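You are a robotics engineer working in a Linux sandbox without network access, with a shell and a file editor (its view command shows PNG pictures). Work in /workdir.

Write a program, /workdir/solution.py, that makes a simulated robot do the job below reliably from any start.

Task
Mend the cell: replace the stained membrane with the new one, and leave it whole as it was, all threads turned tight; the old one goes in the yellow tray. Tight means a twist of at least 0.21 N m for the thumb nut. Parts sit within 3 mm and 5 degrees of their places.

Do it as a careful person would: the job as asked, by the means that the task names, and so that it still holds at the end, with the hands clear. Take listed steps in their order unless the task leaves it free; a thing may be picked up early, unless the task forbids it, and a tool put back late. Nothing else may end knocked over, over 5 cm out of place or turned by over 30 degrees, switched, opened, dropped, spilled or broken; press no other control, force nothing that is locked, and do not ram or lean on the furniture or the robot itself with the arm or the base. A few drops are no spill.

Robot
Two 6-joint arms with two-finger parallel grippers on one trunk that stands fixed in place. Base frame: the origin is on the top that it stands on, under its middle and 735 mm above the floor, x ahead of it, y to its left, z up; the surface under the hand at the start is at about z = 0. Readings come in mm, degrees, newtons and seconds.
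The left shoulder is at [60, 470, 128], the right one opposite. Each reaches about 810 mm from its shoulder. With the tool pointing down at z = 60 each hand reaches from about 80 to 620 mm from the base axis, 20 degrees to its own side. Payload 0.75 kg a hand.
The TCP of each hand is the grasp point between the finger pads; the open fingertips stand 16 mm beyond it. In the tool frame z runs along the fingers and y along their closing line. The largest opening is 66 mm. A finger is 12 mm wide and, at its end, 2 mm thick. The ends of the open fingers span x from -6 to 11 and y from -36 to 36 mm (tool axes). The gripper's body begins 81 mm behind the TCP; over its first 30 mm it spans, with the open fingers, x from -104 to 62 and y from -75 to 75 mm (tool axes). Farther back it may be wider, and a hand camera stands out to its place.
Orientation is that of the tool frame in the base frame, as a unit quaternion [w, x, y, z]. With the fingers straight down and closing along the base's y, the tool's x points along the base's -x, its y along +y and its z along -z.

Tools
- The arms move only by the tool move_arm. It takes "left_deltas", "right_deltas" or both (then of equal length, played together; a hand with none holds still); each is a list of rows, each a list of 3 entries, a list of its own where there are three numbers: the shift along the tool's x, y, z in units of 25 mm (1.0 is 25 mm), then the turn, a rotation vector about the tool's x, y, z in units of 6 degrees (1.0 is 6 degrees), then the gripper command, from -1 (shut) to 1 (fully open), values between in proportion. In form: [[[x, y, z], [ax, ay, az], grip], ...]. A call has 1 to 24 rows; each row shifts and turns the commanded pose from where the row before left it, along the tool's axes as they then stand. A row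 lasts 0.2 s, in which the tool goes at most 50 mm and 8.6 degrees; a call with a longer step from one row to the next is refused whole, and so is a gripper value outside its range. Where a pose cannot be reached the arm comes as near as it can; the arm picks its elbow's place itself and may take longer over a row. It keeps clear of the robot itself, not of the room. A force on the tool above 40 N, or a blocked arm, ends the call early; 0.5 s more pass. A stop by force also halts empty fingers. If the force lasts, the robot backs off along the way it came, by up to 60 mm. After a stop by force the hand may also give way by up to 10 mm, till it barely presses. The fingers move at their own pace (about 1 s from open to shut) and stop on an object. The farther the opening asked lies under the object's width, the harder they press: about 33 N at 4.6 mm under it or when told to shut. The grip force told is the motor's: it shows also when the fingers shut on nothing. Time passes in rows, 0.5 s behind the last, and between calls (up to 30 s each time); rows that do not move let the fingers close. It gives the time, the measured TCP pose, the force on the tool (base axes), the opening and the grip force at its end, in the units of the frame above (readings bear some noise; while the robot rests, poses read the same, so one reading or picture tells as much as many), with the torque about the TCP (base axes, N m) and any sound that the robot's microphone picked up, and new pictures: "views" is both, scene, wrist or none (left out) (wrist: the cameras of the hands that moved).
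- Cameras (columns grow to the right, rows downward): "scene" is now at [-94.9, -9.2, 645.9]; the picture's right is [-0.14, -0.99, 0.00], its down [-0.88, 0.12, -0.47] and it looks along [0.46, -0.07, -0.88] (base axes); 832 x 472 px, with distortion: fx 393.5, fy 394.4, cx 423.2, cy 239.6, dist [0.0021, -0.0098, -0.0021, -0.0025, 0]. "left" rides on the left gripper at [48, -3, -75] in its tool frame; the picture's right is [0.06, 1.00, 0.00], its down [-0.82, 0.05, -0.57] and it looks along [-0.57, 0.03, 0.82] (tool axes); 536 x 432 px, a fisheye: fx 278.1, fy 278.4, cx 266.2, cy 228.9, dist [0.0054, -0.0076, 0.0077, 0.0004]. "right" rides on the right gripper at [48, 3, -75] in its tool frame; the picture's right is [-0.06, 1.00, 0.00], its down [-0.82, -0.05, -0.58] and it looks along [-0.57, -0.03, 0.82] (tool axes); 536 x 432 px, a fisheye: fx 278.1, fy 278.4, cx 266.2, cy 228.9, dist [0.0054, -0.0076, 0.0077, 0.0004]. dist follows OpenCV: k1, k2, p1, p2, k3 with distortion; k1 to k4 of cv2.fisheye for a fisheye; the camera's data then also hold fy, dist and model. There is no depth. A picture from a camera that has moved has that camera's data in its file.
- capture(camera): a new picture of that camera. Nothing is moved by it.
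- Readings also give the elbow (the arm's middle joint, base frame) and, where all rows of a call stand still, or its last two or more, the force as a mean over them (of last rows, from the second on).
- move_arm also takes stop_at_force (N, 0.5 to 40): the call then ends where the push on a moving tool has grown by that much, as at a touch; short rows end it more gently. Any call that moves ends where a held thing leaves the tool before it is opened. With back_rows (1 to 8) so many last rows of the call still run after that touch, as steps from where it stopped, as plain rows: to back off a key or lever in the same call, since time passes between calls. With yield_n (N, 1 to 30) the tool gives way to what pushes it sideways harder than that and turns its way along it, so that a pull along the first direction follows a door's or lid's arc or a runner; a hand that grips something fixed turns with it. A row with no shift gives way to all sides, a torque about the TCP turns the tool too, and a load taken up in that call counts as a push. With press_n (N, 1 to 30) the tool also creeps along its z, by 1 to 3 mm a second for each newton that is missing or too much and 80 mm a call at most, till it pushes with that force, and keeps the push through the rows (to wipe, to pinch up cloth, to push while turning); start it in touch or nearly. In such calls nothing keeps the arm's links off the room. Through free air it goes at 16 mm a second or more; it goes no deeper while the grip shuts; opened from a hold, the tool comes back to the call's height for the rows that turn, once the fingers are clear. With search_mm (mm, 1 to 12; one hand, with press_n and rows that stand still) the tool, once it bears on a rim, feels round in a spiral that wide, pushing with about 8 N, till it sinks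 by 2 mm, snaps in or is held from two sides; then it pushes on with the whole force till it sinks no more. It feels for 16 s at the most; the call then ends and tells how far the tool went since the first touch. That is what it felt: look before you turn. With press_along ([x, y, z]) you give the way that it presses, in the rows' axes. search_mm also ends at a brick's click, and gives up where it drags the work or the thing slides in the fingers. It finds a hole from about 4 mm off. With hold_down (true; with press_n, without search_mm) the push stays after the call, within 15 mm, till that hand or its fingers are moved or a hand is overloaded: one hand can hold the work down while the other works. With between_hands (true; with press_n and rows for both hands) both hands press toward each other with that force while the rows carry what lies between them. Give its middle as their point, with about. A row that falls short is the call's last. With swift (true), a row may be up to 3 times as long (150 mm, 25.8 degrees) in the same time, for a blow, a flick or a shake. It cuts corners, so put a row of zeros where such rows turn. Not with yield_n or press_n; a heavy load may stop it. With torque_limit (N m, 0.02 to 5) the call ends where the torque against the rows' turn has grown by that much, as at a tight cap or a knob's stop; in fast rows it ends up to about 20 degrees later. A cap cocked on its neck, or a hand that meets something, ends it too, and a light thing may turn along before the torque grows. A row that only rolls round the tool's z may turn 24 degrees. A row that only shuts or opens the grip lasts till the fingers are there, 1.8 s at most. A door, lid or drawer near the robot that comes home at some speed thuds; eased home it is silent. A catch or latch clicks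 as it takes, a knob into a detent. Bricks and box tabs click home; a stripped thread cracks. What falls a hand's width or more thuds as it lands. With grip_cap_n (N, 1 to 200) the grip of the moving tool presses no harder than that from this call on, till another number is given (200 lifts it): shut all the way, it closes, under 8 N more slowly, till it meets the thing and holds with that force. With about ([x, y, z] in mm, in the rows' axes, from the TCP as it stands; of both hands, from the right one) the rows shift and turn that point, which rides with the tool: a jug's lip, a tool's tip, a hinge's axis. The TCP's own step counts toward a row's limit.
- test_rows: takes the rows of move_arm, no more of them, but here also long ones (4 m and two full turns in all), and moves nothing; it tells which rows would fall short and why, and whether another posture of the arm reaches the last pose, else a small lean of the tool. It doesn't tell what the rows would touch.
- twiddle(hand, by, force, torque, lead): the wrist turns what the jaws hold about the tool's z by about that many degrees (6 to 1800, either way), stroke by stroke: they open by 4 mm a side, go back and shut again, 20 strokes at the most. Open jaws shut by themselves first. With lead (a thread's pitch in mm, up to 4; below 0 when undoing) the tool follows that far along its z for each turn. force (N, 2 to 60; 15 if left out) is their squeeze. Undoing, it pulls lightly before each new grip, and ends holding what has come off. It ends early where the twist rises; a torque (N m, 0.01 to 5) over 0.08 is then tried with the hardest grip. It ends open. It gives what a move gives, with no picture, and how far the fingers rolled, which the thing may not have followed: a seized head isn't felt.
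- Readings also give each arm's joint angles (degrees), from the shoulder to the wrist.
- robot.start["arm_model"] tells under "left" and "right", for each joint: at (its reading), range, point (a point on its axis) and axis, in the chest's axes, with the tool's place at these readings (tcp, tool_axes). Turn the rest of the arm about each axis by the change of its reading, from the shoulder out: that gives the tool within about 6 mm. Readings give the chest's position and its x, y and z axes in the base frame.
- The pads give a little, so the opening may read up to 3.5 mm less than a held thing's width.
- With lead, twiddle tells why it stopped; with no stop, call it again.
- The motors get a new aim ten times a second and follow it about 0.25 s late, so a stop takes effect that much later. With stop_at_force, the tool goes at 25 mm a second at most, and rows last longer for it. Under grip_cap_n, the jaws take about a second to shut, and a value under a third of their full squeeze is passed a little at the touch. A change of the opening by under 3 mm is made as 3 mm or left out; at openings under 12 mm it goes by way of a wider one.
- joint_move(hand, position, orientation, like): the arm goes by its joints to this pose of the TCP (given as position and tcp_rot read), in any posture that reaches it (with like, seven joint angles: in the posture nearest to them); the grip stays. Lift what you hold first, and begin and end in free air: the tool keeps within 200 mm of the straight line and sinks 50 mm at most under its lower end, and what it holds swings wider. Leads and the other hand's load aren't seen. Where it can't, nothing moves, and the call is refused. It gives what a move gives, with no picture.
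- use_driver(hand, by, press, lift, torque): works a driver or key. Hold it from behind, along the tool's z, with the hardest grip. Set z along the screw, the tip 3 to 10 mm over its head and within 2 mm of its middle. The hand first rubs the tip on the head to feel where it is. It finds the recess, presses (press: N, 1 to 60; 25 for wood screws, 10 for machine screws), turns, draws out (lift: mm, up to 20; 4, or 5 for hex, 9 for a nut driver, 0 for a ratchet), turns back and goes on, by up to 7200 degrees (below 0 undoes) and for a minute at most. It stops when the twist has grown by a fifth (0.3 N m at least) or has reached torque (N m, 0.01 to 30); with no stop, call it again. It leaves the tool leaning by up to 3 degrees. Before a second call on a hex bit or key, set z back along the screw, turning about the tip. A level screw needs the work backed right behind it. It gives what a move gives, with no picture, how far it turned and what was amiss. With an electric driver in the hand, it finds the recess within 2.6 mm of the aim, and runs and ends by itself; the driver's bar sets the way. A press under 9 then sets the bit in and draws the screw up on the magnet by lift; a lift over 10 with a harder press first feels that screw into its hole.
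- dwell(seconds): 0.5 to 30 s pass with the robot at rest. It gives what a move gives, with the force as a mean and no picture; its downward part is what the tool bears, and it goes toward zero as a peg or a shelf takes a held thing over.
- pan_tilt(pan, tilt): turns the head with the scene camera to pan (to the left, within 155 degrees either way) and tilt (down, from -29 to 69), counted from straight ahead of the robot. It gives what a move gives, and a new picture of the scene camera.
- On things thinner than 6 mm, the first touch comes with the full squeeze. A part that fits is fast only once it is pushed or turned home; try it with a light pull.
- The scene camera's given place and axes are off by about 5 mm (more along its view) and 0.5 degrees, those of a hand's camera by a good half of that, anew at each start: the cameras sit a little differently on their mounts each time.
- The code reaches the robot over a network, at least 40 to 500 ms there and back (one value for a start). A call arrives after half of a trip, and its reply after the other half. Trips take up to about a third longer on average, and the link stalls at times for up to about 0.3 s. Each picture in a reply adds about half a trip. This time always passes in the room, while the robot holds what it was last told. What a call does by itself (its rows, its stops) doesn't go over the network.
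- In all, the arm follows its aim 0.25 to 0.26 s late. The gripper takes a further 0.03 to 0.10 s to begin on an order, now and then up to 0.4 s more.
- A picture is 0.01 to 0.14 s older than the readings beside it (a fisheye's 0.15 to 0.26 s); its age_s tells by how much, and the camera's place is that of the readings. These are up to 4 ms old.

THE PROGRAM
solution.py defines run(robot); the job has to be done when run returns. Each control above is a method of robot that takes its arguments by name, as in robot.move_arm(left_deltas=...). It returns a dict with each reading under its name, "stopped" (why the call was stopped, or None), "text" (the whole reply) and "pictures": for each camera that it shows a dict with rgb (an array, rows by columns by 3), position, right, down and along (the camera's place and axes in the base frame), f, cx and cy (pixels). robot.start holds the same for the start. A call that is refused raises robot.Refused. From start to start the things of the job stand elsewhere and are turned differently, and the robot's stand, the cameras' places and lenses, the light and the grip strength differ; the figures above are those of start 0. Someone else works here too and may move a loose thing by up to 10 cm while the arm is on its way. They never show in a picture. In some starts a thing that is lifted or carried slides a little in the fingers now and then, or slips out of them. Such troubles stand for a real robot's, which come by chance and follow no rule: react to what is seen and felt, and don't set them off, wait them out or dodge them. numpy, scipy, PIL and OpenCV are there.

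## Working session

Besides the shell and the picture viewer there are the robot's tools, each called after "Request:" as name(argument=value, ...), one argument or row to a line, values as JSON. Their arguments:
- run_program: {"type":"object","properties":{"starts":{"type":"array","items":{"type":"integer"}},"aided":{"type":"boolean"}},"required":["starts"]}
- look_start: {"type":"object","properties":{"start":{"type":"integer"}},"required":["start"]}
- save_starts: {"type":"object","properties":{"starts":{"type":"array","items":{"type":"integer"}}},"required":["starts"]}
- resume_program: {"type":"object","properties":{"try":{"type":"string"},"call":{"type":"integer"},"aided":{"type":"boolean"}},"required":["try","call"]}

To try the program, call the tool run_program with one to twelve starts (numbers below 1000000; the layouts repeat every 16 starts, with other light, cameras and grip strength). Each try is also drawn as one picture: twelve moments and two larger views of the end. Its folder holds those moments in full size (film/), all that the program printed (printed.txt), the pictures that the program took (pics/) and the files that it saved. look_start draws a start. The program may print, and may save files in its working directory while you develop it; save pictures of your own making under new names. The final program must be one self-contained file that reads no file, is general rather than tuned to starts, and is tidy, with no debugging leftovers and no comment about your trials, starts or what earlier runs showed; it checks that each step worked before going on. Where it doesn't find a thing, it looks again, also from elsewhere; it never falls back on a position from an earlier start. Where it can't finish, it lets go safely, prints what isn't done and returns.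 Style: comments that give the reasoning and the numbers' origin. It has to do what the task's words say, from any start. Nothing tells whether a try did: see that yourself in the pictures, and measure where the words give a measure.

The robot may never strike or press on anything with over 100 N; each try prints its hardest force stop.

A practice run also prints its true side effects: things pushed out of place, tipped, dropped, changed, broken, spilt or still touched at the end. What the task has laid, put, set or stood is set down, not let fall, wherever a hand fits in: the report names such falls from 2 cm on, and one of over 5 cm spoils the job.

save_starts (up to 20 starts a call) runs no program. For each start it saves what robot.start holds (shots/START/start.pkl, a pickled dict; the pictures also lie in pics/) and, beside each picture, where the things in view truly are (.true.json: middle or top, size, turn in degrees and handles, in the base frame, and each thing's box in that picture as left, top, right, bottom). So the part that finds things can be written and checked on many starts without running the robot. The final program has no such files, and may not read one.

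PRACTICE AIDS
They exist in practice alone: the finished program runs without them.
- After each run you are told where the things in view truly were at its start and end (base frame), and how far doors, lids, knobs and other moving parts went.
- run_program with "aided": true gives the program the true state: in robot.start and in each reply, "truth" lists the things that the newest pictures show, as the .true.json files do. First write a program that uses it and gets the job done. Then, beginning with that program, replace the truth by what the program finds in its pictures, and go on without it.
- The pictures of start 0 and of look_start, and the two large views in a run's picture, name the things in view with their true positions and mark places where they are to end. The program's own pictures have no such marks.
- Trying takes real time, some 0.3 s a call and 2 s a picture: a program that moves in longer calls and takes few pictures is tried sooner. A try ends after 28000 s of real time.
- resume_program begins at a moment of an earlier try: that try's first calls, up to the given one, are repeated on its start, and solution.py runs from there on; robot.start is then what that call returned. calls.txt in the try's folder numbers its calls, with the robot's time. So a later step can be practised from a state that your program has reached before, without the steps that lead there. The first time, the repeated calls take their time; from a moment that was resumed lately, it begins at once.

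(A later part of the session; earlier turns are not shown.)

```bash
cd /workdir; sed -n 1,360p src/50_job.py
```

```text
# ---------------------------------------------------------------- the job

CLEAR = 114         # fingertips and what they hold travel at this height, over the nuts (102)
PITCH = 1.25        # of the studs' M8 thread
ROLL = 165          # the wrist rolls 175 degrees either way
TIGHT = 0.21        # N m, as the task asks
TWIST = 0.32        # aimed at, as the reading is rough; the fingers slip on the knurl from about 0.4
TRAY_FLOOR = 4
REST_TOP = 18
SCENE_DOUBT = spread(2, 1, 0.5, 2)  # of a pose from the sweep


class Job:
    def __init__(self, robot):
        self.robot, self.cal = robot, Calibration()
        self.arms = [Arm(robot, side, self.cal) for side in ('left', 'right')]
        self.old = plate('stained membrane', 48, 6, (0.93, 0.83, 0.63), (88, 40))
        self.new = plate('new membrane', 48, 6, (1.05, 1.05, 1.05))
        self.covers = [plate('seal frame', 50, 6, (1.0, 0.39, 0.31), (76, 32)),
                       plate('feed spacer', 52, 7, (0.27, 0.48, 0.94), (76, 32)),
                       plate('cover block', 54, 16, (0.95, 0.92, 0.8)),
                       plate('clamp plate', 56, 8, (0.85, 0.86, 0.87))]
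        self.nuts = [nut('first thumb nut', STUD_U), nut('second thumb nut', -STUD_U)]
        self.tray = tray()
        self.stack = [self.old] + self.covers   # the plates on the cell, from the bottom up
        self.screwed = list(self.nuts)          # the nuts on their studs
        self.rest = None                        # where the new membrane's rest is
        self.table = Table()
        self.places = {}                        # spots kept free: name -> (thing, pose)
        self.scene_fix = np.eye(4)
        self.at_work, self.knows_cell = None, []
        self.astray = None                      # the thing that is not where it was last seen

    def steps(self):
        """Each can be begun again after trouble."""
        steps = [('find the cell, the tray and the new membrane', self.survey)]
        steps += [('take off the ' + n.name, partial(self.nut_off, n)) for n in self.nuts]
        pile = self.covers[::-1]
        steps += [('take off the ' + p.name, partial(self.plate_off, p, below)) for p, below in zip(pile, [None] + pile)]
        steps += [('lay the stained membrane in the tray', self.scrap)]
        steps += [('put on the ' + p.name, partial(self.plate_on, p)) for p in [self.new] + self.covers]
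        steps += [('screw on the ' + n.name, partial(self.nut_on, n)) for n in self.nuts]
        steps += [('tighten the ' + n.name, partial(self.tighten, n)) for n in self.nuts]
        steps += [('see that the stained membrane is still in the tray', self.scrap)]
        return steps + [('take the hands away', self.clear)]

    # ---- getting about

    def nearest(self, T):
        return min(self.arms, key=lambda arm: arm.distance(T))

    def arm_for(self, source, goal):
        """The arm to take up a thing that is to go to the goal: the one nearer to that, if it reaches."""
        arm = self.nearest(goal)
        return arm if arm.distance(source) < REACH else self.nearest(source)

    def above(self, arm, T):
        """The tool pose T, raised so far that the hand clears everything on the table."""
        under = TIP if arm.held is None else max(TIP, app(arm.hold, arm.held.corners())[:, 2].max())
        return shift(z=max(0, CLEAR + under - T[2, 3])) @ T

    def travel(self, arm, T, rest=3):
        """To the tool pose T, over everything on the table."""
        if self.at_work not in (None, arm):
            self.park(self.at_work)
        self.at_work = arm
        if abs(arm.roll_at()) > 140:  # from here the short way round may cross the wrist's stop
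            arm.go(self.above(arm, arm.where()))
            arm.roll_to(0)
        stations = [T]
        if np.linalg.norm(T[:2, 3] - arm.where()[:2, 3]) > 25:
            a, b = self.above(arm, arm.where()), self.above(arm, T)
            way = b[:2, 3] - a[:2, 3]
            closest = a[:2, 3] + np.clip(-a[:2, 3] @ way / (way @ way), 0, 1) * way
            stations = [a, b, T]
            if np.linalg.norm(closest) < 110:  # round the camera's mast
                stations.insert(1, pose(b[:3, :3], (130, closest[1], b[2, 3])))
        arm.go(*stations, rest=rest)

    def park(self, arm):
        """To its own side, where it hides nothing from the scene camera."""
        self.at_work = arm
        self.travel(arm, flat(200, arm.sign * 330, 270, arm.sign * 110) @ DOWN, rest=0)
        self.at_work = None

    def clear(self):
        if self.at_work:
            self.park(self.at_work)

    # ---- looking

    def scene(self):
        return View(self.robot.capture(camera='scene')['pictures']['scene'])

    def seek(self, thing, heights, least):
        """Looks for a thing all over the table, ahead and then to both sides."""
        for pan in (0, 25, -25):
            view = View(self.robot.pan_tilt(pan=pan, tilt=69)['pictures']['scene'])
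            score, T, z = self.best(thing, spot(view, self.scene_fix @ view.T, thing, heights, (200, 0), 420, SCENE_DOUBT))
            if score > least:
                break
        if pan:
            self.robot.pan_tilt(pan=0, tilt=69)
        if score <= least:
            raise Trouble('the %s is not to be seen' % thing.name)
        thing.T = levelled(T, z)

    def best(self, thing, found):
        """The first of these finds that is not another thing of much the same colour."""
        alike = [t for t in self.lying() + self.screwed
                 if t is not thing and t.T is not None and thing.likeness(t.tone) > 0.1]
        for score, T, z in found:
            top = app(T, [0, 0, thing.height])
            if not any((np.abs(app(t.T, [0, 0, t.height]) - top) < [15, 15, 8]).all() for t in alike):
                return score, T, z
        return 0, None, 0

    def survey(self):
        for arm in self.arms:
            self.park(arm)
        self.scene_fix, cell = np.eye(4), whole_cell(self.stack)
        self.seek(cell, [0], 0.38)
        self.find_tray()
        self.seek(self.new, [REST_TOP], 0.25)
        self.rest = levelled(self.new.T, 0)
        view = self.scene()
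        if not self.knows_cell:
            self.cal.x[-3:] = cell.T[0, 3], cell.T[1, 3], yaw_of(cell.T)
        links = self.links()
        for arm in self.arms:
            if any(arm is self.nearest(self.stud(n)) for n in self.nuts):
                self.learn_cell(arm)
        # The scene camera is off by up to 15 mm, but much alike for all things.
        self.scene_fix = shift(*(self.cal.cell() - cell.T)[:3, 3])
        self.tray.T, self.new.T, self.rest = (self.scene_fix @ T for T in (self.tray.T, self.new.T, self.rest))
        for n in self.nuts:
            n.T = self.stud(n) @ shift(z=self.height())
        self.table.update(view, self.scene_fix @ view.T, self.low_things() + self.high_things(), links)
        self.plan_places()

    def stud(self, nut):
        return self.cal.cell() @ shift(nut.u)

    def height(self):
        return SEAT + sum(p.height for p in self.stack)

    def look_at_cell(self, arm, view, doubt=np.zeros(6)):
        return arm.look(view, cell_shape(self.stack, [n.u for n in self.screwed]), self.cal.cell, doubt)

    def learn_cell(self, arm):
        """Looks at the cell from several sides, which tells its place and this arm's errors."""
        arm.set_jaws(66)
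        good = 0
        for u, v, z, yaw in 2 * ((40, 0, 185, 0), (70, 0, 135, 0), (40, 40, 135, 30), (40, -30, 150, -30), (15, 0, 135, 0)):
            self.travel(arm, arm.facing(self.cal.cell()) @ flat(u, arm.sign * v, z, arm.sign * yaw) @ DOWN)
            arm.mounted = arm.mounted or arm.find_mount()
            good += self.look_at_cell(arm, arm.picture()) is not None
            if good >= 5 and arm.mounted:
                self.knows_cell.append(arm)
                return
        raise Trouble('the %s hand does not make out the cell' % arm.side)

    def lying(self):
        away = self.stack + self.screwed + [arm.held for arm in self.arms] + [self.astray]
        return [t for t in [self.tray, self.old, self.new] + self.covers + self.nuts if t not in away]

    def low_things(self, but=None):
        """The corners of what the gripper's body passes over; it stays 98 mm above the table."""
        cell = self.cal.cell()
        fixed = [(self.rest, 110, 70, REST_TOP), (cell, 160, 69, 29), (cell, 206, 24, 6), (cell, LENGTH, 56, 85),
                 (np.eye(4), 100, 100, 20)]  # the last is the foot of the camera's mast
        loose = [app(t.T, t.corners()) for t in self.lying() if t is not but]
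        return loose + [app(T, block(a, b, 0, top)) for T, a, b, top in fixed]

    def high_things(self):
        """The studs with their nuts, and the mast."""
        return [app(self.cal.cell(), block(LENGTH, 2 * NUT_R, 0, 102)), block(60, 60, 0, 102)]

    def links(self):
        return [P for arm in self.arms for P in arm.links()]

    def free_spot(self, thing, arms, near, fussy=True):
        kept = [app(T, P) for other, T in self.places.values() if other is not thing for P in Table.needs(other, 14)]
        return self.table.room(thing, arms, near, self.low_things(thing), self.high_things(), kept, fussy)

    def plan_places(self):
        """Keeps spots free: one that both arms reach, one for the pile and one for each nut."""
        cell, self.places = self.cal.cell(), {}
        wanted = [('between', self.new, self.arms, cell)]
        if all(self.arm_for(a, b).distance(b) < REACH for a, b in ((cell, self.tray.T), (self.new.T, cell))):
            wanted = []
        wanted += [('pile', self.covers[-1], [self.nearest(cell)], cell)]
        wanted += [(n.name, n, [self.nearest(self.stud(n))], self.stud(n)) for n in self.nuts]
        for name, thing, arms, near in wanted:
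            T = self.free_spot(thing, arms, near)
            if T is not None:
                self.places[name] = thing, T

    def room(self, name, thing, arms):
        """The spot kept under this name if it is still free, else the nearest that is."""
        view = self.scene()
        self.table.update(view, self.scene_fix @ view.T, self.low_things() + self.high_things(), self.links())
        T = self.free_spot(thing, arms, self.places.pop(name, (thing, self.cal.cell()))[1])
        if T is None:
            raise Trouble('there is no room for the ' + thing.name)
        self.places[name] = thing, T
        return T

    def lay(self, thing, T):
        """Takes in that a thing is at T; flat on the table or on a known thing, if it is that near."""
        cell = self.cal.cell()
        tops = [(self.tray.T, TRAY_FLOOR), (self.rest, REST_TOP), (cell, self.height()), (cell, STUD_TOP)]
        tops += [(t.T, t.T[2, 3] + t.height) for t in self.lying() if t not in (thing, self.tray) and t.flat]
        heights = [z for S, z in tops if (np.abs((inv(S) @ T)[:2, 3]) < [85, 45]).all()]
        if TRAY_FLOOR not in heights:
            heights.append(0)
        z = min(heights, key=lambda z: abs(z - T[2, 3]))
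        thing.flat = abs(z - T[2, 3]) < 5 and tilt_of(T) < (12 if thing.round else 4)
        if thing.round:  # it stays turned as suits the hand
            T = T @ turn('z', yaw_of(thing.T) - yaw_of(T))
        thing.T = levelled(T, z) if thing.flat else T

    def find(self, arm, thing, view):
        """Finds a thing that should lie flat about under the hand camera, or on the table near by."""
        found = spot(view, arm.eye(), thing, {thing.T[2, 3], 0}, thing.T[:2, 3], 130, spread(3, 3, 2, 3))
        score, T, z = self.best(thing, found)
        if score < 0.25:
            return False
        if thing.round:
            T = T @ turn('z', yaw_of(thing.T) - yaw_of(T))
        T = arm.look(view, thing.shape, levelled(T, z), spread(10, 0.3, 0.3, 5), near=T)
        if T is not None:
            thing.T = levelled(T, z)
        return T is not None

    def look_again(self, arm, thing, view):
        """Whether the thing still lies where it did; takes its place more exactly."""
        T = arm.look(view, thing.shape, thing.T, spread(2.5, 0.3, 0.3, 2) if thing.flat else spread(3, 3, 4, 3))
        if T is None or thing.match(view, inv(arm.eye()) @ T) < 0.3:
            return False
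        if thing.flat:
            thing.T = levelled(T, thing.T[2, 3])
        else:
            self.lay(thing, T)
        return True

    def seen_at(self, arm, thing, T, doubt):
        """The thing's pose if it is to be seen at about T, else None."""
        view = arm.picture()
        seen = arm.look(view, thing.shape, T, doubt)
        return seen if seen is not None and thing.match(view, inv(arm.eye()) @ seen) > 0.3 else None

    def measure(self, arm):
        """Takes the pose of the held thing in the fingers. Returns the picture with the thing masked out."""
        view, thing = arm.picture(), arm.held
        for scale in (1, 4):
            # The jaws fix it across them, so it can only shift along x and z and turn about y.
            doubt = np.r_[1.5 * scale, 0.7, 1.2 * scale, np.radians([1, 1.5 * scale, 0.7])]
            found = fit(view, thing.shape, inv(arm.camera()) @ arm.hold, np.diag(doubt ** 2))
            if found.quality > 0.4 and thing.match(view, found.C) > 0.3:
                arm.hold = arm.camera() @ found.C
                view.blind |= thing.hides(view, found.C)
                return view
        raise Trouble('the %s is not to be seen in the fingers' % thing.name)

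    # ---- taking and putting

    @staticmethod
    def grip_pose(arm, thing, T):
        if thing.round:
            return arm.facing(T) @ shift(z=NUT_HEAD + TIP) @ DOWN
        # The tips stay above whatever the plate lies on, also on the low side of one that leans.
        return arm.facing(T) @ shift(GRIP_U, 0, max(1.5, thing.height - 10, 7 * abs(T[2, 1])) + TIP) @ DOWN

    def shut_on(self, arm, thing):
        """Grips the thing from just above it."""
        G = self.grip_pose(arm, thing, thing.T)
        arm.go(G @ shift(z=-3), step=8)
        arm.settle(G, across=2.0, along=0.7, tries=7)
        if np.abs(arm.error(G)[:3]).max() > (2.5 if thing.flat else 5):
            raise Trouble('the fingers do not get down beside the ' + thing.name)
        arm.jaws(0)
        if not arm.grips(thing):
            raise Trouble('the fingers have missed the ' + thing.name)
        arm.held, arm.hold = thing, inv(G) @ arm.facing(thing.T)
        arm.hold[[0, 2], 3] = (inv(arm.where()) @ thing.T)[[0, 2], 3]

    def hover(self, arm, thing):
        """Finds the thing with the hand's camera, from above where it was."""
        G = shift(z=70) @ self.grip_pose(arm, thing, thing.T)
        if arm.held:  # from the side, or the load would hide it
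            G = min((G @ shift(-25, v) for v in (-90, 90)), key=lambda T: abs(T[0, 3] - 230))
        else:
            arm.set_jaws(min(thing.width + 14, 66))
        self.travel(arm, self.above(arm, G))
        arm.mounted = arm.mounted or arm.find_mount()
        find = self.find if thing.flat else self.look_again
        if not find(arm, thing, self.measure(arm) if arm.held else arm.picture()):
            self.astray = thing
            raise Trouble('the %s is not where it was' % thing.name)

    def cramped(self, arm, thing):
        """Whether a thing that has come to lie elsewhere than it was put leaves no room for the hand."""
        if thing.T[2, 3] != 0 or any(np.hypot(*gap(T, thing.T)[:2]) < 8 for _, T in self.places.values()):
            return False
        T = self.free_spot(thing, [arm], thing.T, fussy=False)
        return T is not None and np.abs(gap(T, thing.T) * [1, 1, 1, 0, 0, 30]).max() > 3

    def drag(self, arm, thing, T):
        """Draws the thing to T with the fingertips pressed on its top, on either side of its hole."""
        arm.set_jaws(14 if thing.round else 24)
        G = arm.facing(thing.T) @ shift(0 if thing.round else STUD_U, 0, thing.height + TIP) @ DOWN
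        self.travel(arm, shift(z=15) @ G)
        arm.settle(shift(z=6) @ G, across=2, along=2, tries=3)
        G = shift(z=-6) @ G  # which presses with about 6 N
        arm.go(G, T @ inv(thing.T) @ G, step=4, rest=3)
        arm.go(shift(z=30) @ arm.where(), step=8)
        thing.T = T

    def take_from_table(self, arm, thing):
        self.hover(arm, thing)
        if self.cramped(arm, thing):
            self.drag(arm, thing, self.free_spot(thing, [arm], thing.T))
            self.hover(arm, thing)
        for above in (50, 20):
            self.travel(arm, self.grip_pose(arm, thing, thing.T) @ shift(z=-above))
            if not self.look_again(arm, thing, arm.picture()):
                raise Trouble('the %s has been moved' % thing.name)
        self.shut_on(arm, thing)
        arm.go(shift(z=35) @ arm.where(), step=10, rest=2)

    def take_from_cell(self, arm, thing):
        arm.set_jaws(thing.width + 14)
        for u, z in ((60, 135), (GRIP_U + 10, 125)):
            self.travel(arm, arm.facing(self.cal.cell()) @ shift(u, 0, z) @ DOWN)
            seen = self.look_at_cell(arm, arm.picture())
        if seen is None:
            raise Trouble('the cell does not look as it should')
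        thing.T, thing.flat = self.cal.cell() @ shift(z=self.height() - thing.height), True
        self.shut_on(arm, thing)
        self.stack.remove(thing)
        arm.go(shift(z=CLEAR - thing.T[2, 3]) @ self.grip_pose(arm, thing, thing.T), step=6, rest=2)

    def fetch(self, thing, goal=None):
        """Returns an arm that holds the thing and reaches the goal."""
        arm = next((arm for arm in self.arms if arm.held is thing), None)
        if arm is None:
            if thing in self.screwed:
                take, source = self.unscrew, self.stud(thing)
            elif thing in self.stack:
                take, source = self.take_from_cell, self.cal.cell()
            else:
                take, source = self.take_from_table, thing.T
            arm = self.arm_for(source, source if goal is None else goal)
            if arm not in self.knows_cell and arm.distance(self.cal.cell()) < REACH:
                self.learn_cell(arm)
            take(arm, thing)
            self.measure(arm)
        if goal is not None and arm is not self.nearest(goal) and (thing.round or arm.distance(goal) >= REACH):
            self.put(arm, self.room('between', thing, self.arms))
```

```bash
cd /workdir; sed -n 360,700p src/50_job.py
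```

```text
            self.put(arm, self.room('between', thing, self.arms))
            return self.fetch(thing, goal)
        return arm

    def lower(self, arm, T):
        """Lowers the held thing until it rests at about T. A hard push would make it slide."""
        for beyond in (1, 3.5, 6):
            arm.shake_to(arm.placing(shift(z=-beyond) @ T))
            if arm.held_pose()[2, 3] < T[2, 3] + 0.7 + 0.65 * beyond:  # the height may be read 3 mm off
                return
        raise Trouble('the %s does not come to rest at its place' % arm.held.name)

    def release(self, arm, T):
        thing = arm.held
        thing.T, thing.flat = levelled(arm.held_pose(), T[2, 3]), True
        # The arm's push is taken back first, or the fingers would sink as they open.
        arm.play(arm.between(arm.command, arm.aim(arm.where()), 10))
        arm.jaws(thing.width + 10)
        arm.held = None

    def put(self, arm, T):
        """Sets the held thing down at T."""
        thing, T = arm.held, arm.facing(T)
        self.travel(arm, arm.placing(shift(z=35) @ T))
        self.measure(arm)
        arm.go(arm.placing(shift(z=9) @ T), step=8)
        arm.settle(arm.placing(shift(z=6) @ T), across=2, along=2, tries=3)
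        self.lower(arm, T)
        self.release(arm, T)
        arm.go(shift(z=40) @ arm.where(), step=10, rest=3)
        if not self.look_again(arm, thing, arm.picture()):
            raise Trouble('the %s does not lie as it was put' % thing.name)

    # ---- the plates

    def plate_off(self, thing, below):
        """The plates are piled up, so that they come to hand in the order in which they go back."""
        arm = self.fetch(thing)
        if below and arm.distance(below.T) < REACH + 20:
            self.hover(arm, below)
            self.put(arm, below.T @ shift(z=below.height))
        else:
            self.put(arm, self.room('pile', thing, [arm]))

    def find_tray(self):
        self.clear()
        self.seek(self.tray, [0], 0.3)

    def in_tray(self):
        place = app(inv(self.tray.T), self.old.T[:3, 3]) if self.old in self.lying() else np.inf
        return self.old.flat and (np.abs(place) < [70, 45, 14]).all()

    def scrap(self):
        if self.in_tray():
            self.find_tray()
            self.hover(self.nearest(self.old.T), self.old)
        if self.in_tray():
            return
        arm = self.fetch(self.old, self.tray.T)
        self.travel(arm, arm.placing(arm.facing(self.tray.T) @ shift(z=CLEAR)))
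        # The scene camera sees in under the hand whether the tray is still there.
        view = self.scene()
        score, T, _ = spot(view, self.scene_fix @ view.T, self.tray, [0], self.tray.T[:2, 3], 130, SCENE_DOUBT)[0]
        if score < 0.2 or np.hypot(*gap(self.tray.T, T)[:2]) > 10 or abs(T[:3, 0] @ self.tray.T[:3, 1]) > 0.15:
            self.find_tray()
        self.put(arm, self.tray.T @ shift(z=TRAY_FLOOR))

    def plate_on(self, thing):
        if thing in self.stack:
            return
        arm = self.fetch(thing, self.cal.cell())
        self.slide_home(arm, self.onto_studs(arm))

    def sight_studs(self, arm):
        """Measures the held thing and, past it or through its hole, the cell. Returns the cell's pose."""
        # The load bends the arm a little further than the filter knows.
        seen = self.look_at_cell(arm, self.measure(arm), spread(0.6, 0.3, 0, 0))
        return self.cal.cell() if seen is None else levelled(seen, 0)

    def shake_down(self, arm, place, z, tries):
        """Shakes the held thing down its studs to the height z, never pushing far beyond where it is.

        Where it sticks, it is tried ever farther aside. Returns the place at which it sank, or None.
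        """
        stuck = 0
        while arm.held_pose()[2, 3] > z + 2:
            if stuck == tries:
                return None
            before = arm.held_pose()[2, 3]
            # Steps of the golden angle fill a disc evenly, here about 1.5 mm apart.
            aside = place @ shift(*app(turn('z', 137.5 * stuck), [0.85 * np.sqrt(max(0, stuck - 1)), 0, 0]))
            T = arm.placing(aside @ shift(z=max(z - 3, before - 7)))
            arm.shake_to(T, 1.4 + 0.4 * min(stuck, 3))
            arm.correct(arm.error(T) * [0.5, 0.5, 0, 0.5, 0.5, 0.5])
            place, stuck = (aside, 0) if arm.held_pose()[2, 3] < before - 1.5 else (place, stuck + 1)
        return place

    def onto_studs(self, arm):
        cell = arm.facing(self.cal.cell())
        self.travel(arm, arm.placing(cell @ shift(z=CLEAR)))
        self.measure(arm)
        for tries in (4, 8, 14):
            arm.settle(arm.placing(cell @ shift(z=STUD_TOP + 7)), across=1.5, along=2, tries=3)
            cell = arm.facing(self.sight_studs(arm))
            arm.settle(arm.placing(cell @ shift(z=STUD_TOP + 4)), across=0.8, along=2, tries=4)
            place = self.shake_down(arm, cell, STUD_TOP - 7, tries)
            if place is not None:
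                return place
            arm.go(arm.placing(cell @ shift(z=STUD_TOP + 9)), step=6, rest=2)
            self.measure(arm)
        raise Trouble('the %s does not go onto the studs' % arm.held.name)

    def slide_home(self, arm, cell):
        thing, T = arm.held, cell @ shift(z=self.height())
        # A plate that rubs on a stud catches on the ledge where the thread ends.
        if self.shake_down(arm, cell, LEDGE - 5, 8) is None:
            raise Trouble('the %s sticks on the studs' % thing.name)
        if arm.held_pose()[2, 3] > T[2, 3] + 6:
            arm.go(arm.placing(shift(z=4) @ T), step=4)
        self.lower(arm, T)
        self.release(arm, T)
        arm.go(cell @ shift(GRIP_U, 0, CLEAR + TIP) @ DOWN, step=10, rest=3)
        if self.seen_at(arm, thing, T, spread(0.8, 0.4, 0.3, 0.6)) is None:
            self.astray = thing
            raise Trouble('the %s does not lie on the cell as it should' % thing.name)
        self.stack.append(thing)

    # ---- the nuts

    def onto_nut(self, arm, thing):
        """Brings the open fingers round the nut on its stud. Returns how high the nut's foot is."""
        arm.set_jaws(42)
        T = self.stud(thing) @ shift(z=self.height() + 3)
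        self.travel(arm, shift(z=26) @ self.grip_pose(arm, thing, T))
        T = self.seen_at(arm, thing, T, spread(0.5, 3, 0, 0))
        if T is None:
            self.astray = thing
            raise Trouble('the %s is not to be seen on its stud' % thing.name)
        thing.T = levelled(T, max(T[2, 3], self.height()))
        G = self.grip_pose(arm, thing, shift(z=0.5) @ thing.T)
        arm.go(shift(z=4) @ G, step=8)
        arm.settle(G, across=1.0, along=1.5)
        return thing.T[2, 3]

    def unscrew(self, arm, thing):
        self.onto_nut(arm, thing)
        home = arm.roll_at()
        for stroke in range(12):  # it takes some six turns
            arm.roll_to(ROLL)
            arm.jaws(0)
            if not arm.grips(thing):
                raise Trouble('the fingers have missed the ' + thing.name)
            low = arm.where()[2, 3]
            # Told to rise by 16 mm, the soft arm pulls with some 10 N; only a free nut lets it.
            arm.rise(16)
            arm.roll(-2 * ROLL)
            if arm.where()[2, 3] > low + 6:
                break
            arm.rise(-16 + PITCH * 2 * ROLL / 360)
            arm.jaws(40)
        else:
            raise Trouble('the %s does not come off' % thing.name)
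        self.screwed.remove(thing)
        arm.held, arm.hold = thing, inv(shift(z=NUT_HEAD + TIP - 0.5) @ DOWN)
        arm.rise(12)
        arm.roll_to(home)

    def nut_off(self, thing):
        arm = self.fetch(thing)
        self.put(arm, self.room(thing.name, thing, [arm]))

    def grip_anew(self, arm, thing):
        """Takes the fingers back round the nut for the next clockwise stroke."""
        arm.jaws(40)
        arm.roll_to(-ROLL)
        arm.jaws(0)
        if not arm.grips(thing):
            raise Trouble('the fingers have missed the ' + thing.name)

    def start_thread(self, arm):
        """Sets the held nut on its stud and gives it a turn. Tells whether the thread has taken."""
        thing = arm.held
        # From here the stud shows just beside the nut.
        self.travel(arm, arm.placing(arm.facing(self.stud(thing)) @ shift(-22, 0, CLEAR)))
        stud = arm.facing(self.sight_studs(arm) @ shift(thing.u))
        arm.go(arm.placing(stud @ shift(z=STUD_TOP + 10)))
        arm.settle(arm.placing(stud @ shift(z=STUD_TOP + 4)), across=0.7, along=2, tries=5)
        stud = self.shake_down(arm, stud, STUD_TOP - 4, 10)  # it sinks by 3 mm before the thread begins
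        if stud is None:
            arm.rise(20)
            return False
        arm.shake_to(arm.placing(stud @ shift(z=STUD_TOP - 5)))
        arm.roll_to(ROLL, step=14, rise=-1, torque_limit=0.1)
        self.grip_anew(arm, thing)
        arm.roll(2 * ROLL, step=14, rise=-2 * PITCH, torque_limit=0.1)
        if arm.rise(20) > 5:
            return False
        arm.rise(-19)
        return True

    def run_down(self, arm, thing, free=0):
        """Turns the nut until it meets the clamp plate; for so many strokes it is known to run free."""
        for stroke in range(9):
            self.grip_anew(arm, thing)
            # The stop comes a moment late, and fingers that slip on the knurl for long roll off it.
            step = 14 if stroke < free else 7
            if arm.roll(2 * ROLL, step=step, rise=-PITCH * 2 * ROLL / 360, torque_limit=0.06):
                arm.jaws(40)
                arm.go(self.above(arm, arm.where()), step=10)
                return
        raise Trouble('the %s does not come down' % thing.name)

    def nut_on(self, thing):
        if thing in self.screwed:
            arm = self.nearest(self.stud(thing))
            self.onto_nut(arm, thing)
            return self.run_down(arm, thing)
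        arm = self.fetch(thing, self.stud(thing))
        if not any(self.start_thread(arm) for _ in range(3)):
            raise Trouble('the %s does not take on its stud' % thing.name)
        self.screwed.append(thing)
        arm.held, thing.T = None, self.stud(thing) @ shift(z=self.height())
        self.run_down(arm, thing, free=4)  # it takes some six turns in all

    def tighten(self, thing):
        arm = self.nearest(self.stud(thing))
        if thing not in self.screwed:
            self.nut_on(thing)
        if self.onto_nut(arm, thing) > self.height() + 3:
            self.unscrew(arm, thing)
            raise Trouble('the %s stuck on its way down' % thing.name)
        # The wrist's own friction shows in the torque, so that is felt first, with the fingers open.
        arm.roll(-30)
        friction = []
        for _ in range(4):
            arm.roll(3, rest=2)
            friction.append(arm.moment[2])
        arm.jaws(0)
        twists = [0, 0]
        while len(twists) < 25 and min(twists[-2:]) < TWIST:  # it grows by 0.02 N m a degree
            arm.roll(2, rest=2)
            twists.append(arm.moment[2] - np.mean(friction))
        if np.mean(twists[-2:]) < 1.25 * TIGHT:
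            self.run_down(arm, thing)
            raise Trouble('the %s took a twist of only %.2f N m' % (thing.name, max(twists)))
        arm.jaws(40)
        arm.go(self.above(arm, arm.where()), step=10)

    # ---- after trouble

    def raise_hand(self):
        """Brings the hand up. What has slipped out of it, or does not come along, is then astray."""
        arm = self.at_work
        if arm is None:
            return
        if arm.held:
            arm.jaws(0)
            here, thing = arm.where(), arm.held
            thing.T = arm.held_pose()
            if arm.grips(thing):
                arm.go(self.above(arm, here), step=8, rest=2)
                if arm.error(self.above(arm, here))[2] < 10:
                    return
                arm.go(here, step=8)
            self.astray, arm.held = thing, None
        if arm.opening > 3:
            arm.jaws(min(66, arm.opening + 12))
        arm.go(self.above(arm, arm.where()), step=8, rest=2)

    def scan(self, thing):
        """Looks with a hand's camera, from several sides, for a thing that may have fallen in any way."""
        arm = self.nearest(thing.T)
        if arm.held:
            return False
        arm.set_jaws(66)
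        for u, v in ((20, 0), (50, 60), (50, -60)):
            self.travel(arm, arm.facing(levelled(thing.T, 0)) @ shift(u, v, 160) @ DOWN)
            arm.mounted = arm.mounted or arm.find_mount()
            view = arm.picture()
            found = spot(view, arm.eye(), thing, [0, 20, 40, 65, 90], thing.T[:2, 3], 130, spread(5, 9, 10, 5))
            score, T, _ = self.best(thing, found)
            if score > 0.35:
                self.lay(thing, T)
                return True
        return False

    def trace(self, thing):
        """Finds a thing that has slipped or been moved, and takes in whether it is on the cell."""
        if thing in self.screwed:
            self.screwed.remove(thing)
        if not self.scan(thing):
            self.clear()
            self.seek(thing, [0, 20, 40], 0.15)
            if not self.scan(thing) and not any(arm.held for arm in self.arms):
                raise Trouble('the %s is not to be found' % thing.name)
        x, y, z = app(inv(self.cal.cell()), thing.T[:3, 3])
        if thing.round and np.hypot(x - thing.u, y) < 4 and self.height() - 5 < z < STUD_TOP + 3:
            self.screwed.append(thing)
        elif not thing.round and np.hypot(x, y) < 4 and thing.flat and abs(z - self.height()) < 1:
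            self.stack.append(thing)

    def recover(self):
        self.raise_hand()
        if self.astray:
            self.trace(self.astray)
            self.astray = None

    def set_down(self):
        """Puts what the hand still holds on a free spot."""
        arm = self.at_work
        T = self.free_spot(arm.held, [arm], levelled(arm.held_pose(), 0)) if arm and arm.held else None
        if T is not None:
            self.travel(arm, arm.placing(shift(z=20) @ arm.facing(T)))
            arm.go(arm.placing(arm.facing(T)), step=4, rest=3)
            self.release(arm, T)

    def give_up(self):
        for action in (self.raise_hand, self.set_down, self.raise_hand, self.clear):
            with suppress(Trouble, self.robot.Refused):
                action()


def run(robot):
    job = Job(robot)
    steps = job.steps()
    for k, (what, step) in enumerate(steps):
        for attempt in range(8):
            try:
                if attempt:
                    job.recover()
                step()
                break
            except (Trouble, robot.Refused) as trouble:
                print('Trouble while trying to %s: %s.' % (what, trouble))
        else:
            job.give_up()
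            print('Not done: %s.' % '; '.join(what for what, _ in steps[k:]))
            return
    print('The cell is mended.')
```

```bash
cd /workdir; cat dev/build.sh; echo ------; cat dev/harness.py; echo ------; cat dev/dbg.py 2>/dev/null | head -80; echo ------; cat dev/x3.py; echo -----; cat dev/ck.py; echo ----; cat dev/lib.py; ls dev runs | head -150
```

```text
#!/bin/bash
# usage: build.sh [resume ck path or -] [extra files]
cd /workdir; r=${1:--}; shift
{ cat src/*.py dev/dbg.py; if [ "$r" = - ]; then echo "RESUME=None"; else echo "RESUME='$r'"; fi; cat dev/harness.py "$@"; } > solution.py
python3 -c "exec(open('solution.py').read())" && echo built
------
# ======== development harness (not part of the final program)
import os, traceback, time as _time
LOG=[]; STATE=dict(calls=0,t=0.,truth={},n=0)
class Proxy:
    def __init__(s,robot): s.r=robot; s.start=robot.start; s.Refused=robot.Refused
    def __getattr__(s,name):
        f=getattr(s.r,name)
        def call(**k):
            STATE['calls']+=1
            r=f(**k); STATE['t']=r.get('time_s',STATE['t'])
            if r.get('truth'): STATE['truth']=r['truth']
            if r.get('pictures'): STATE['pic']=list(r['pictures'].values())[0]
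            if r.get('stopped'): say('STOPPED',r['stopped'])
            for l in r.get('text','').split('\n'):
                if 'sound' in l.lower() or 'heard' in l.lower() or 'short' in l.lower(): say('TEXT',l[:200])
            return r
        return call
LINES=[]; _print=print
def say(*a): LINES.append(' '.join(['[%d %.0f]'%(STATE['calls'],STATE['t'])]+[str(x) for x in a]))
def print(*a): say('PRINT',*a); _print('[%d %.0f]'%(STATE['calls'],STATE['t']),*a)
def d6(d): return '%s %s'%(np.round(d[:3],1),np.round(np.degrees(d[3:]),1))
def truth_of(name,near):
    c=[t for t in STATE['truth'] if t['name'] in name and 'centre' in t]
    if not c: return ''
    t=min(c,key=lambda t:np.linalg.norm(np.array(t['centre'][:2])-near[:2,3])); return 'true %s z%s yaw %s tilt %s'%(t['centre'][:2],t['foot_top_z'][0],t['yaw'],t['tilt'])
_fit=fit
def fit(view,shape,C0,cov,start=None):
    f=_fit(view,shape,C0,cov,start); STATE['fit']=(f,C0,cov,shape,view); return f
def keep(tag,arm,ok,**k):
    f,C0,cov,shape,view=STATE['fit']
    LOG.append(dict(tag=tag,call=STATE['calls'],ok=ok,side=arm.side,pic={a:b for a,b in STATE['pic'].items() if a!='rgb'},C=f.C,C0=C0,cov=cov,quality=f.quality,P=shape.visible(f.C)[0].astype(np.float32),
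        q=arm.q,where=arm.where(),camera=arm.camera(),mount=arm.mount,opening=arm.opening,hold=arm.hold,truth=[t for t in STATE['truth'] if any(w in t['name'] for w in('membrane','nut','frame','feed','block','clamp','tray'))],**k))
def patch(cls,name):
    def deco(g):
        f=getattr(cls,name); setattr(cls,name,lambda s,*a,**k:g(f,s,*a,**k))
    return deco
@patch(Arm,'look')
def _(f,s,view,shape,T,*a,**k):
    r=f(s,view,shape,T,*a,**k); ft,C0,cov,_,_=STATE['fit']; d=gap(C0,ft.C)
    say('  look','cell' if callable(T) else 'thing','OK' if r is not None else 'FAIL','q %.2f n %d chi %.0f'%(ft.quality,ft.count,d@np.linalg.solve(cov,d)),d6(d),'' if r is None else r[:3,3].round(1))
    keep('cell' if callable(T) else 'thing',s,r is not None); return r
@patch(Arm,'settle')
def _(f,s,T,*a,**k):
    c=STATE['calls']; r=f(s,T,*a,**k); say('  settle',r,STATE['calls']-c,'err',d6(s.error(T)),'trim',d6(s.trim)); return r
@patch(Arm,'find_mount')
def _(f,s):
    r=f(s); say('  mount',r,'%.2f'%STATE['fit'][0].quality,s.mount[:3,3].round(1)); return r
@patch(Arm,'jaws')
def _(f,s,o):
    r=f(s,o); say('  jaws',o,'->',s.opening,s.reply[s.side+'_finger_force'],'at',s.where()[:3,3].round(1),'F',s.force,'Mz',s.moment[2]); return r
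@patch(Arm,'roll')
def _(f,s,d,*a,**k):
    r=f(s,d,*a,**k); say('  roll %.0f -> %.1f'%(d,s.roll_at()),'at',s.where()[:3,3].round(1),'F',s.force,'Mz',s.moment[2],'open',s.opening); return r
@patch(Job,'measure')
def _(f,s,arm,*a,**k):
    H=arm.hold; ok=False
    try: r=f(s,arm,*a,**k); ok=True; return r
    finally:
        ft=STATE['fit'][0]; say('  measure',arm.held.name,'OK' if ok else 'FAIL','q %.2f m %.2f'%(ft.quality,arm.held.match(STATE['fit'][4],ft.C)),d6(gap(H,arm.hold)),'at',arm.held_pose()[:3,3].round(1),truth_of(arm.held.name,arm.held_pose())); keep('held',arm,ok,name=arm.held.name)
_spot=spot
def spot(view,camera,thing,*a,**k):
    r=_spot(view,camera,thing,*a,**k); far=[x[0] for x in r if np.linalg.norm(x[1][:2,3]-r[0][1][:2,3])>25]
    say('  spot',thing.name,'%.2f (%.2f)'%(r[0][0],max(far,default=0)),r[0][1][:3,3].round(1),'yaw %.1f z %g'%(yaw_of(r[0][1]),r[0][2]),truth_of(thing.name,r[0][1])); return r
@patch(Job,'lower')
def _(f,s,arm,T):
    c=STATE['calls']
    try: return f(s,arm,T)
    finally: say('  lower',STATE['calls']-c,d6(gap(T,arm.held_pose())),'F',arm.force)
@patch(Arm,'play')
def _(f,s,poses,**k):
    r=f(s,poses,**k)
    if STATE.get('verbose') is not None and s.held is not None: say('    play',len(poses),'held',d6(gap(STATE['verbose'],s.where()@s.hold)),'F',s.force,'M',s.moment)
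    return r
@patch(Job,'shake_down')
def _(f,s,arm,cell,z,n):
    STATE['verbose']=cell
    try: r=f(s,arm,cell,z,n); say('  shake',z,None if r is None else gap(cell,r)[:2]); return r
    finally: STATE['verbose']=None
@patch(Job,'room')
def _(f,s,*a):
    r=f(s,*a); say('  room',a[0],r[:2,3],round(yaw_of(r))); return r
def checkpoint(job,k):
    r=job.robot; job.robot=None; rep=[a.reply for a in job.arms]
    for a in job.arms: a.robot=None; a.reply=None
    def plain(o,seen):
        if isinstance(o,(Thing,Arm,_Job,Calibration,Chain,Shape,Table)):
            if id(o) not in seen: seen[id(o)]=None; seen[id(o)]=(type(o).__name__,{n:plain(v,seen) for n,v in o.__dict__.items()})
            return ('REF',id(o))
        if isinstance(o,(list,tuple)): return type(o)(plain(v,seen) for v in o)
        if isinstance(o,dict): return {n:plain(v,seen) for n,v in o.items()}
        return o
    seen={}; root=plain(job,seen)
    pickle.dump((root,seen,k,STATE['calls']),open('ck_%s.pkl'%k,'wb'))
    job.robot=r
    for a,x in zip(job.arms,rep): a.robot=r; a.reply=x
def restore(path,robot):
    root,seen,k,calls=pickle.load(open(path,'rb')); objs={i:object.__new__(globals()[v[0]]) for i,v in seen.items()}
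    def build(o):
        if isinstance(o,tuple) and len(o)==2 and isinstance(o[0],str) and o[0]=='REF': return objs[o[1]]
        if isinstance(o,(list,tuple)): return type(o)(build(v) for v in o)
        if isinstance(o,dict): return {n:build(v) for n,v in o.items()}
        return o
    for i,v in seen.items(): objs[i].__dict__.update(build(v[1]))
    job=build(root); job.robot=robot
    for a in job.arms: a.robot=robot
    STATE['calls']=calls; return job,k
@patch(Job,'recover')
def _(f,s):
    say('RECOVER after',STATE.get('last_tb','')); return f(s)
_run,_Job=run,Job
def run(robot):
    global Job
    robot=Proxy(robot)
    try:
        resume=RESUME and robot.start.get('time_s',1)>0
        if resume:
            job,first=restore('/workdir/runs/'+RESUME,robot)
            if 'refresh' in globals(): refresh(job)
            if 'experiment' in globals(): return experiment(job)
        else:
            job,first=_Job(robot),0
            if 'experiment' in globals(): return experiment(job)
        def wrap_step(k,what,step):
            def g():
                if STATE.get('k')!=k:
                    if k>first or not resume: checkpoint(job,k)
                    say('STEP',k,what)
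                STATE['k']=k; step()
            return g
        steps=[(w,wrap_step(k,w,st)) for k,(w,st) in enumerate(job.steps()) if first<=k<globals().get('LAST',99)]
        class Shim:
            def __init__(s,r): pass
            def steps(s): return steps
            def __getattr__(s,n): return getattr(job,n)
        Job=Shim
        try: _run(robot)
        finally: Job=_Job
    except Exception: say('EXC',traceback.format_exc()[-1500:]); _print('EXC',traceback.format_exc()[-400:])
    finally:
        pickle.dump(LOG,open('log.pkl','wb')); open('log.txt','w').write('\n'.join(LINES)+'\n')
@patch(_Job,'lay')
def _(f,s,thing,T):
    f(s,thing,T); say('  lay',thing.name,T[:3,3].round(1),'yaw %.0f tilt %.0f'%(yaw_of(T),tilt_of(T)),'flat',thing.flat,thing.T[2,3].round(1),truth_of(thing.name,T))
@patch(Arm,'rise')
def _(f,s,mm):
    r=f(s,mm); say('  rise %.1f -> %.1f'%(mm,r)); return r
------
import pickle
np.set_printoptions(precision=2, suppress=True, linewidth=200)
def draw(view,C,shape,sc=2,img=None,col=(0,255,0)):
    im=cv2.resize(view.rgb,None,fx=sc,fy=sc,interpolation=cv2.INTER_CUBIC) if img is None else img
    P,D=shape.visible(C); U=view.px(app(C,P)); ok=view.clear(U)[0]
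    for u,o in zip(U,ok): cv2.circle(im,tuple(int(round(((x+.5)*sc-.5)*16)) for x in u),14,col if o else (255,0,0),-1,cv2.LINE_AA,4)
    return im
def save(name,ims,cols=2):
    h=max(i.shape[0] for i in ims); w=max(i.shape[1] for i in ims)
    W=np.zeros((h*((len(ims)+cols-1)//cols),w*cols,3),np.uint8)
    for k,i in enumerate(ims): W[h*(k//cols):h*(k//cols)+i.shape[0],w*(k%cols):w*(k%cols)+i.shape[1]]=i
    cv2.imwrite(name,W[...,::-1])
def desc(T): return '%s yaw %.2f tilt %s'%(T[:3,3],yaw_of(T),np.degrees(T[:2,2]))
------
def experiment(job):
    job.survey()
    for n,hs in zip(job.nuts,((20,35,35,60,60,60),(114,114,80,80))):
        arm=job.fetch(n); T=arm.facing(job.room(n.name,n,[arm]))
        for h in hs:
            job.travel(arm,arm.placing(shift(z=h)@T)); arm.jaws(36); arm.held=None
            job.travel(arm,shift(z=120)@T@shift(20)@DOWN); arm.picture()
            c=[t for t in STATE['truth'] if t['name']=='thumb nut' and t['centre'][2]<40 and np.linalg.norm(np.array(t['centre'][:2])-T[:2,3])<70]
            _print('drop',h,[(np.round(np.array(t['centre'])-T[:3,3]).tolist(),t['tilt']) for t in c]); checkpoint(job,'%s_%d'%(n.name[0],STATE['calls']))
            if not c or min(t['tilt'] for t in c)>5: break
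            n.T=T; job.trace(n); arm=job.fetch(n)
        else: job.put(arm,T)
-----
exec(open('dev/t21.py').read().split("if __name__")[0])
def restore(path):
    root,seen,k,calls=pickle.load(open('/workdir/runs/'+path,'rb')); objs={i:object.__new__(globals()[v[0]]) for i,v in seen.items()}
    def build(o):
        if isinstance(o,tuple) and len(o)==2 and isinstance(o[0],str) and o[0]=='REF': return objs[o[1]]
        if isinstance(o,(list,tuple)): return type(o)(build(v) for v in o)
        if isinstance(o,dict): return {n:build(v) for n,v in o.items()}
        return o
    for i,v in seen.items(): objs[i].__dict__.update(build(v[1]))
    return build(root)
def picview(f):
    j=json.load(open(f[:-4]+'.json')); return View(dict(j,rgb=np.array(Image.open(f).convert('RGB'))))
def showtable(view,camera,t,places=()):
    img,seen=view.plan(camera,0,Table.X,Table.Y); img=img.copy()
    img[t.taken>0]=img[t.taken>0]*0.6+np.array([0,0,255])*.4
    img[t.tall>0]=img[t.tall>0]*0.5+np.array([255,0,0])*.5
    for th,T in places:
        m=np.zeros(t.taken.shape,np.uint8); t.paint(m,app(T,th.corners())); img[m>0]=img[m>0]*.4+np.array([0,255,0])*.6
    return np.ascontiguousarray(img[::-1,::-1]).astype(np.uint8)
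----
import glob
for _f in sorted(glob.glob('/workdir/src/*.py'))+['/workdir/dev/dbg.py']: exec(compile(open(_f).read(),_f,'exec'))
import json
from PIL import Image
def logview(run,e):
    for f in glob.glob('/workdir/runs/%s/pics/*_%s.json'%(run,e['side'])):
        j=json.load(open(f))
        if np.allclose(j['position'],e['pic']['position'],atol=1e-3) and abs(j['age_s']-e['pic']['age_s'])<1e-6:
            return View(dict(e['pic'],rgb=np.array(Image.open(f[:-5]+'.png').convert('RGB'))))
dev:
ba.py
base0.py
build.sh
cal0.pkl
cal15.pkl
cal5.pkl
ck.py
dbg.py
fsets.pkl
harness.py
job_collect.py
kin0.py
lib.py
lint.py
mont.py
rect.py
t1.py
t10.py
t11.py
t12.py
t13.py
t14.py
t15.py
t16.py
t17.py
t18.py
t19.py
t2.py
t20.py
t21.py
t22.py
t23.py
t24.py
t25.py
t26.py
t3.py
t30.py
t31.py
t32.py
t33.py
t4.py
t5.py
t6.py
t7.py
t8.py
t9.py
tw.py
vis0.py
x1.py
x2.py
x3.py

runs:
002_start0
003_start0
003_start15
003_start5
004_start0
005_start0
006_start0
007_start0
008_start16
008_start17
008_start18
008_start19
008_start20
008_start22
008_start23
009_start24
009_start25
009_start26
009_start27
009_start28
009_start29
009_start30
009_start31
009_start37
010_start16
010_start17
010_start20
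010_start25
011_start16
011_start17
011_start20
011_start25
012_start16
013_start1
013_start10
013_start2
013_start3
013_start4
013_start6
013_start7
013_start9
014_start0
014_start10
014_start11
014_start12
014_start13
014_start14
014_start2
014_start3
014_start5
014_start6
014_start7
014_start8
015_start0
015_start10
015_start11
015_start12
015_start13
015_start14
015_start2
015_start3
015_start5
015_start6
015_start7
015_start8
016_start0
017_start1
017_start5
017_start9
```

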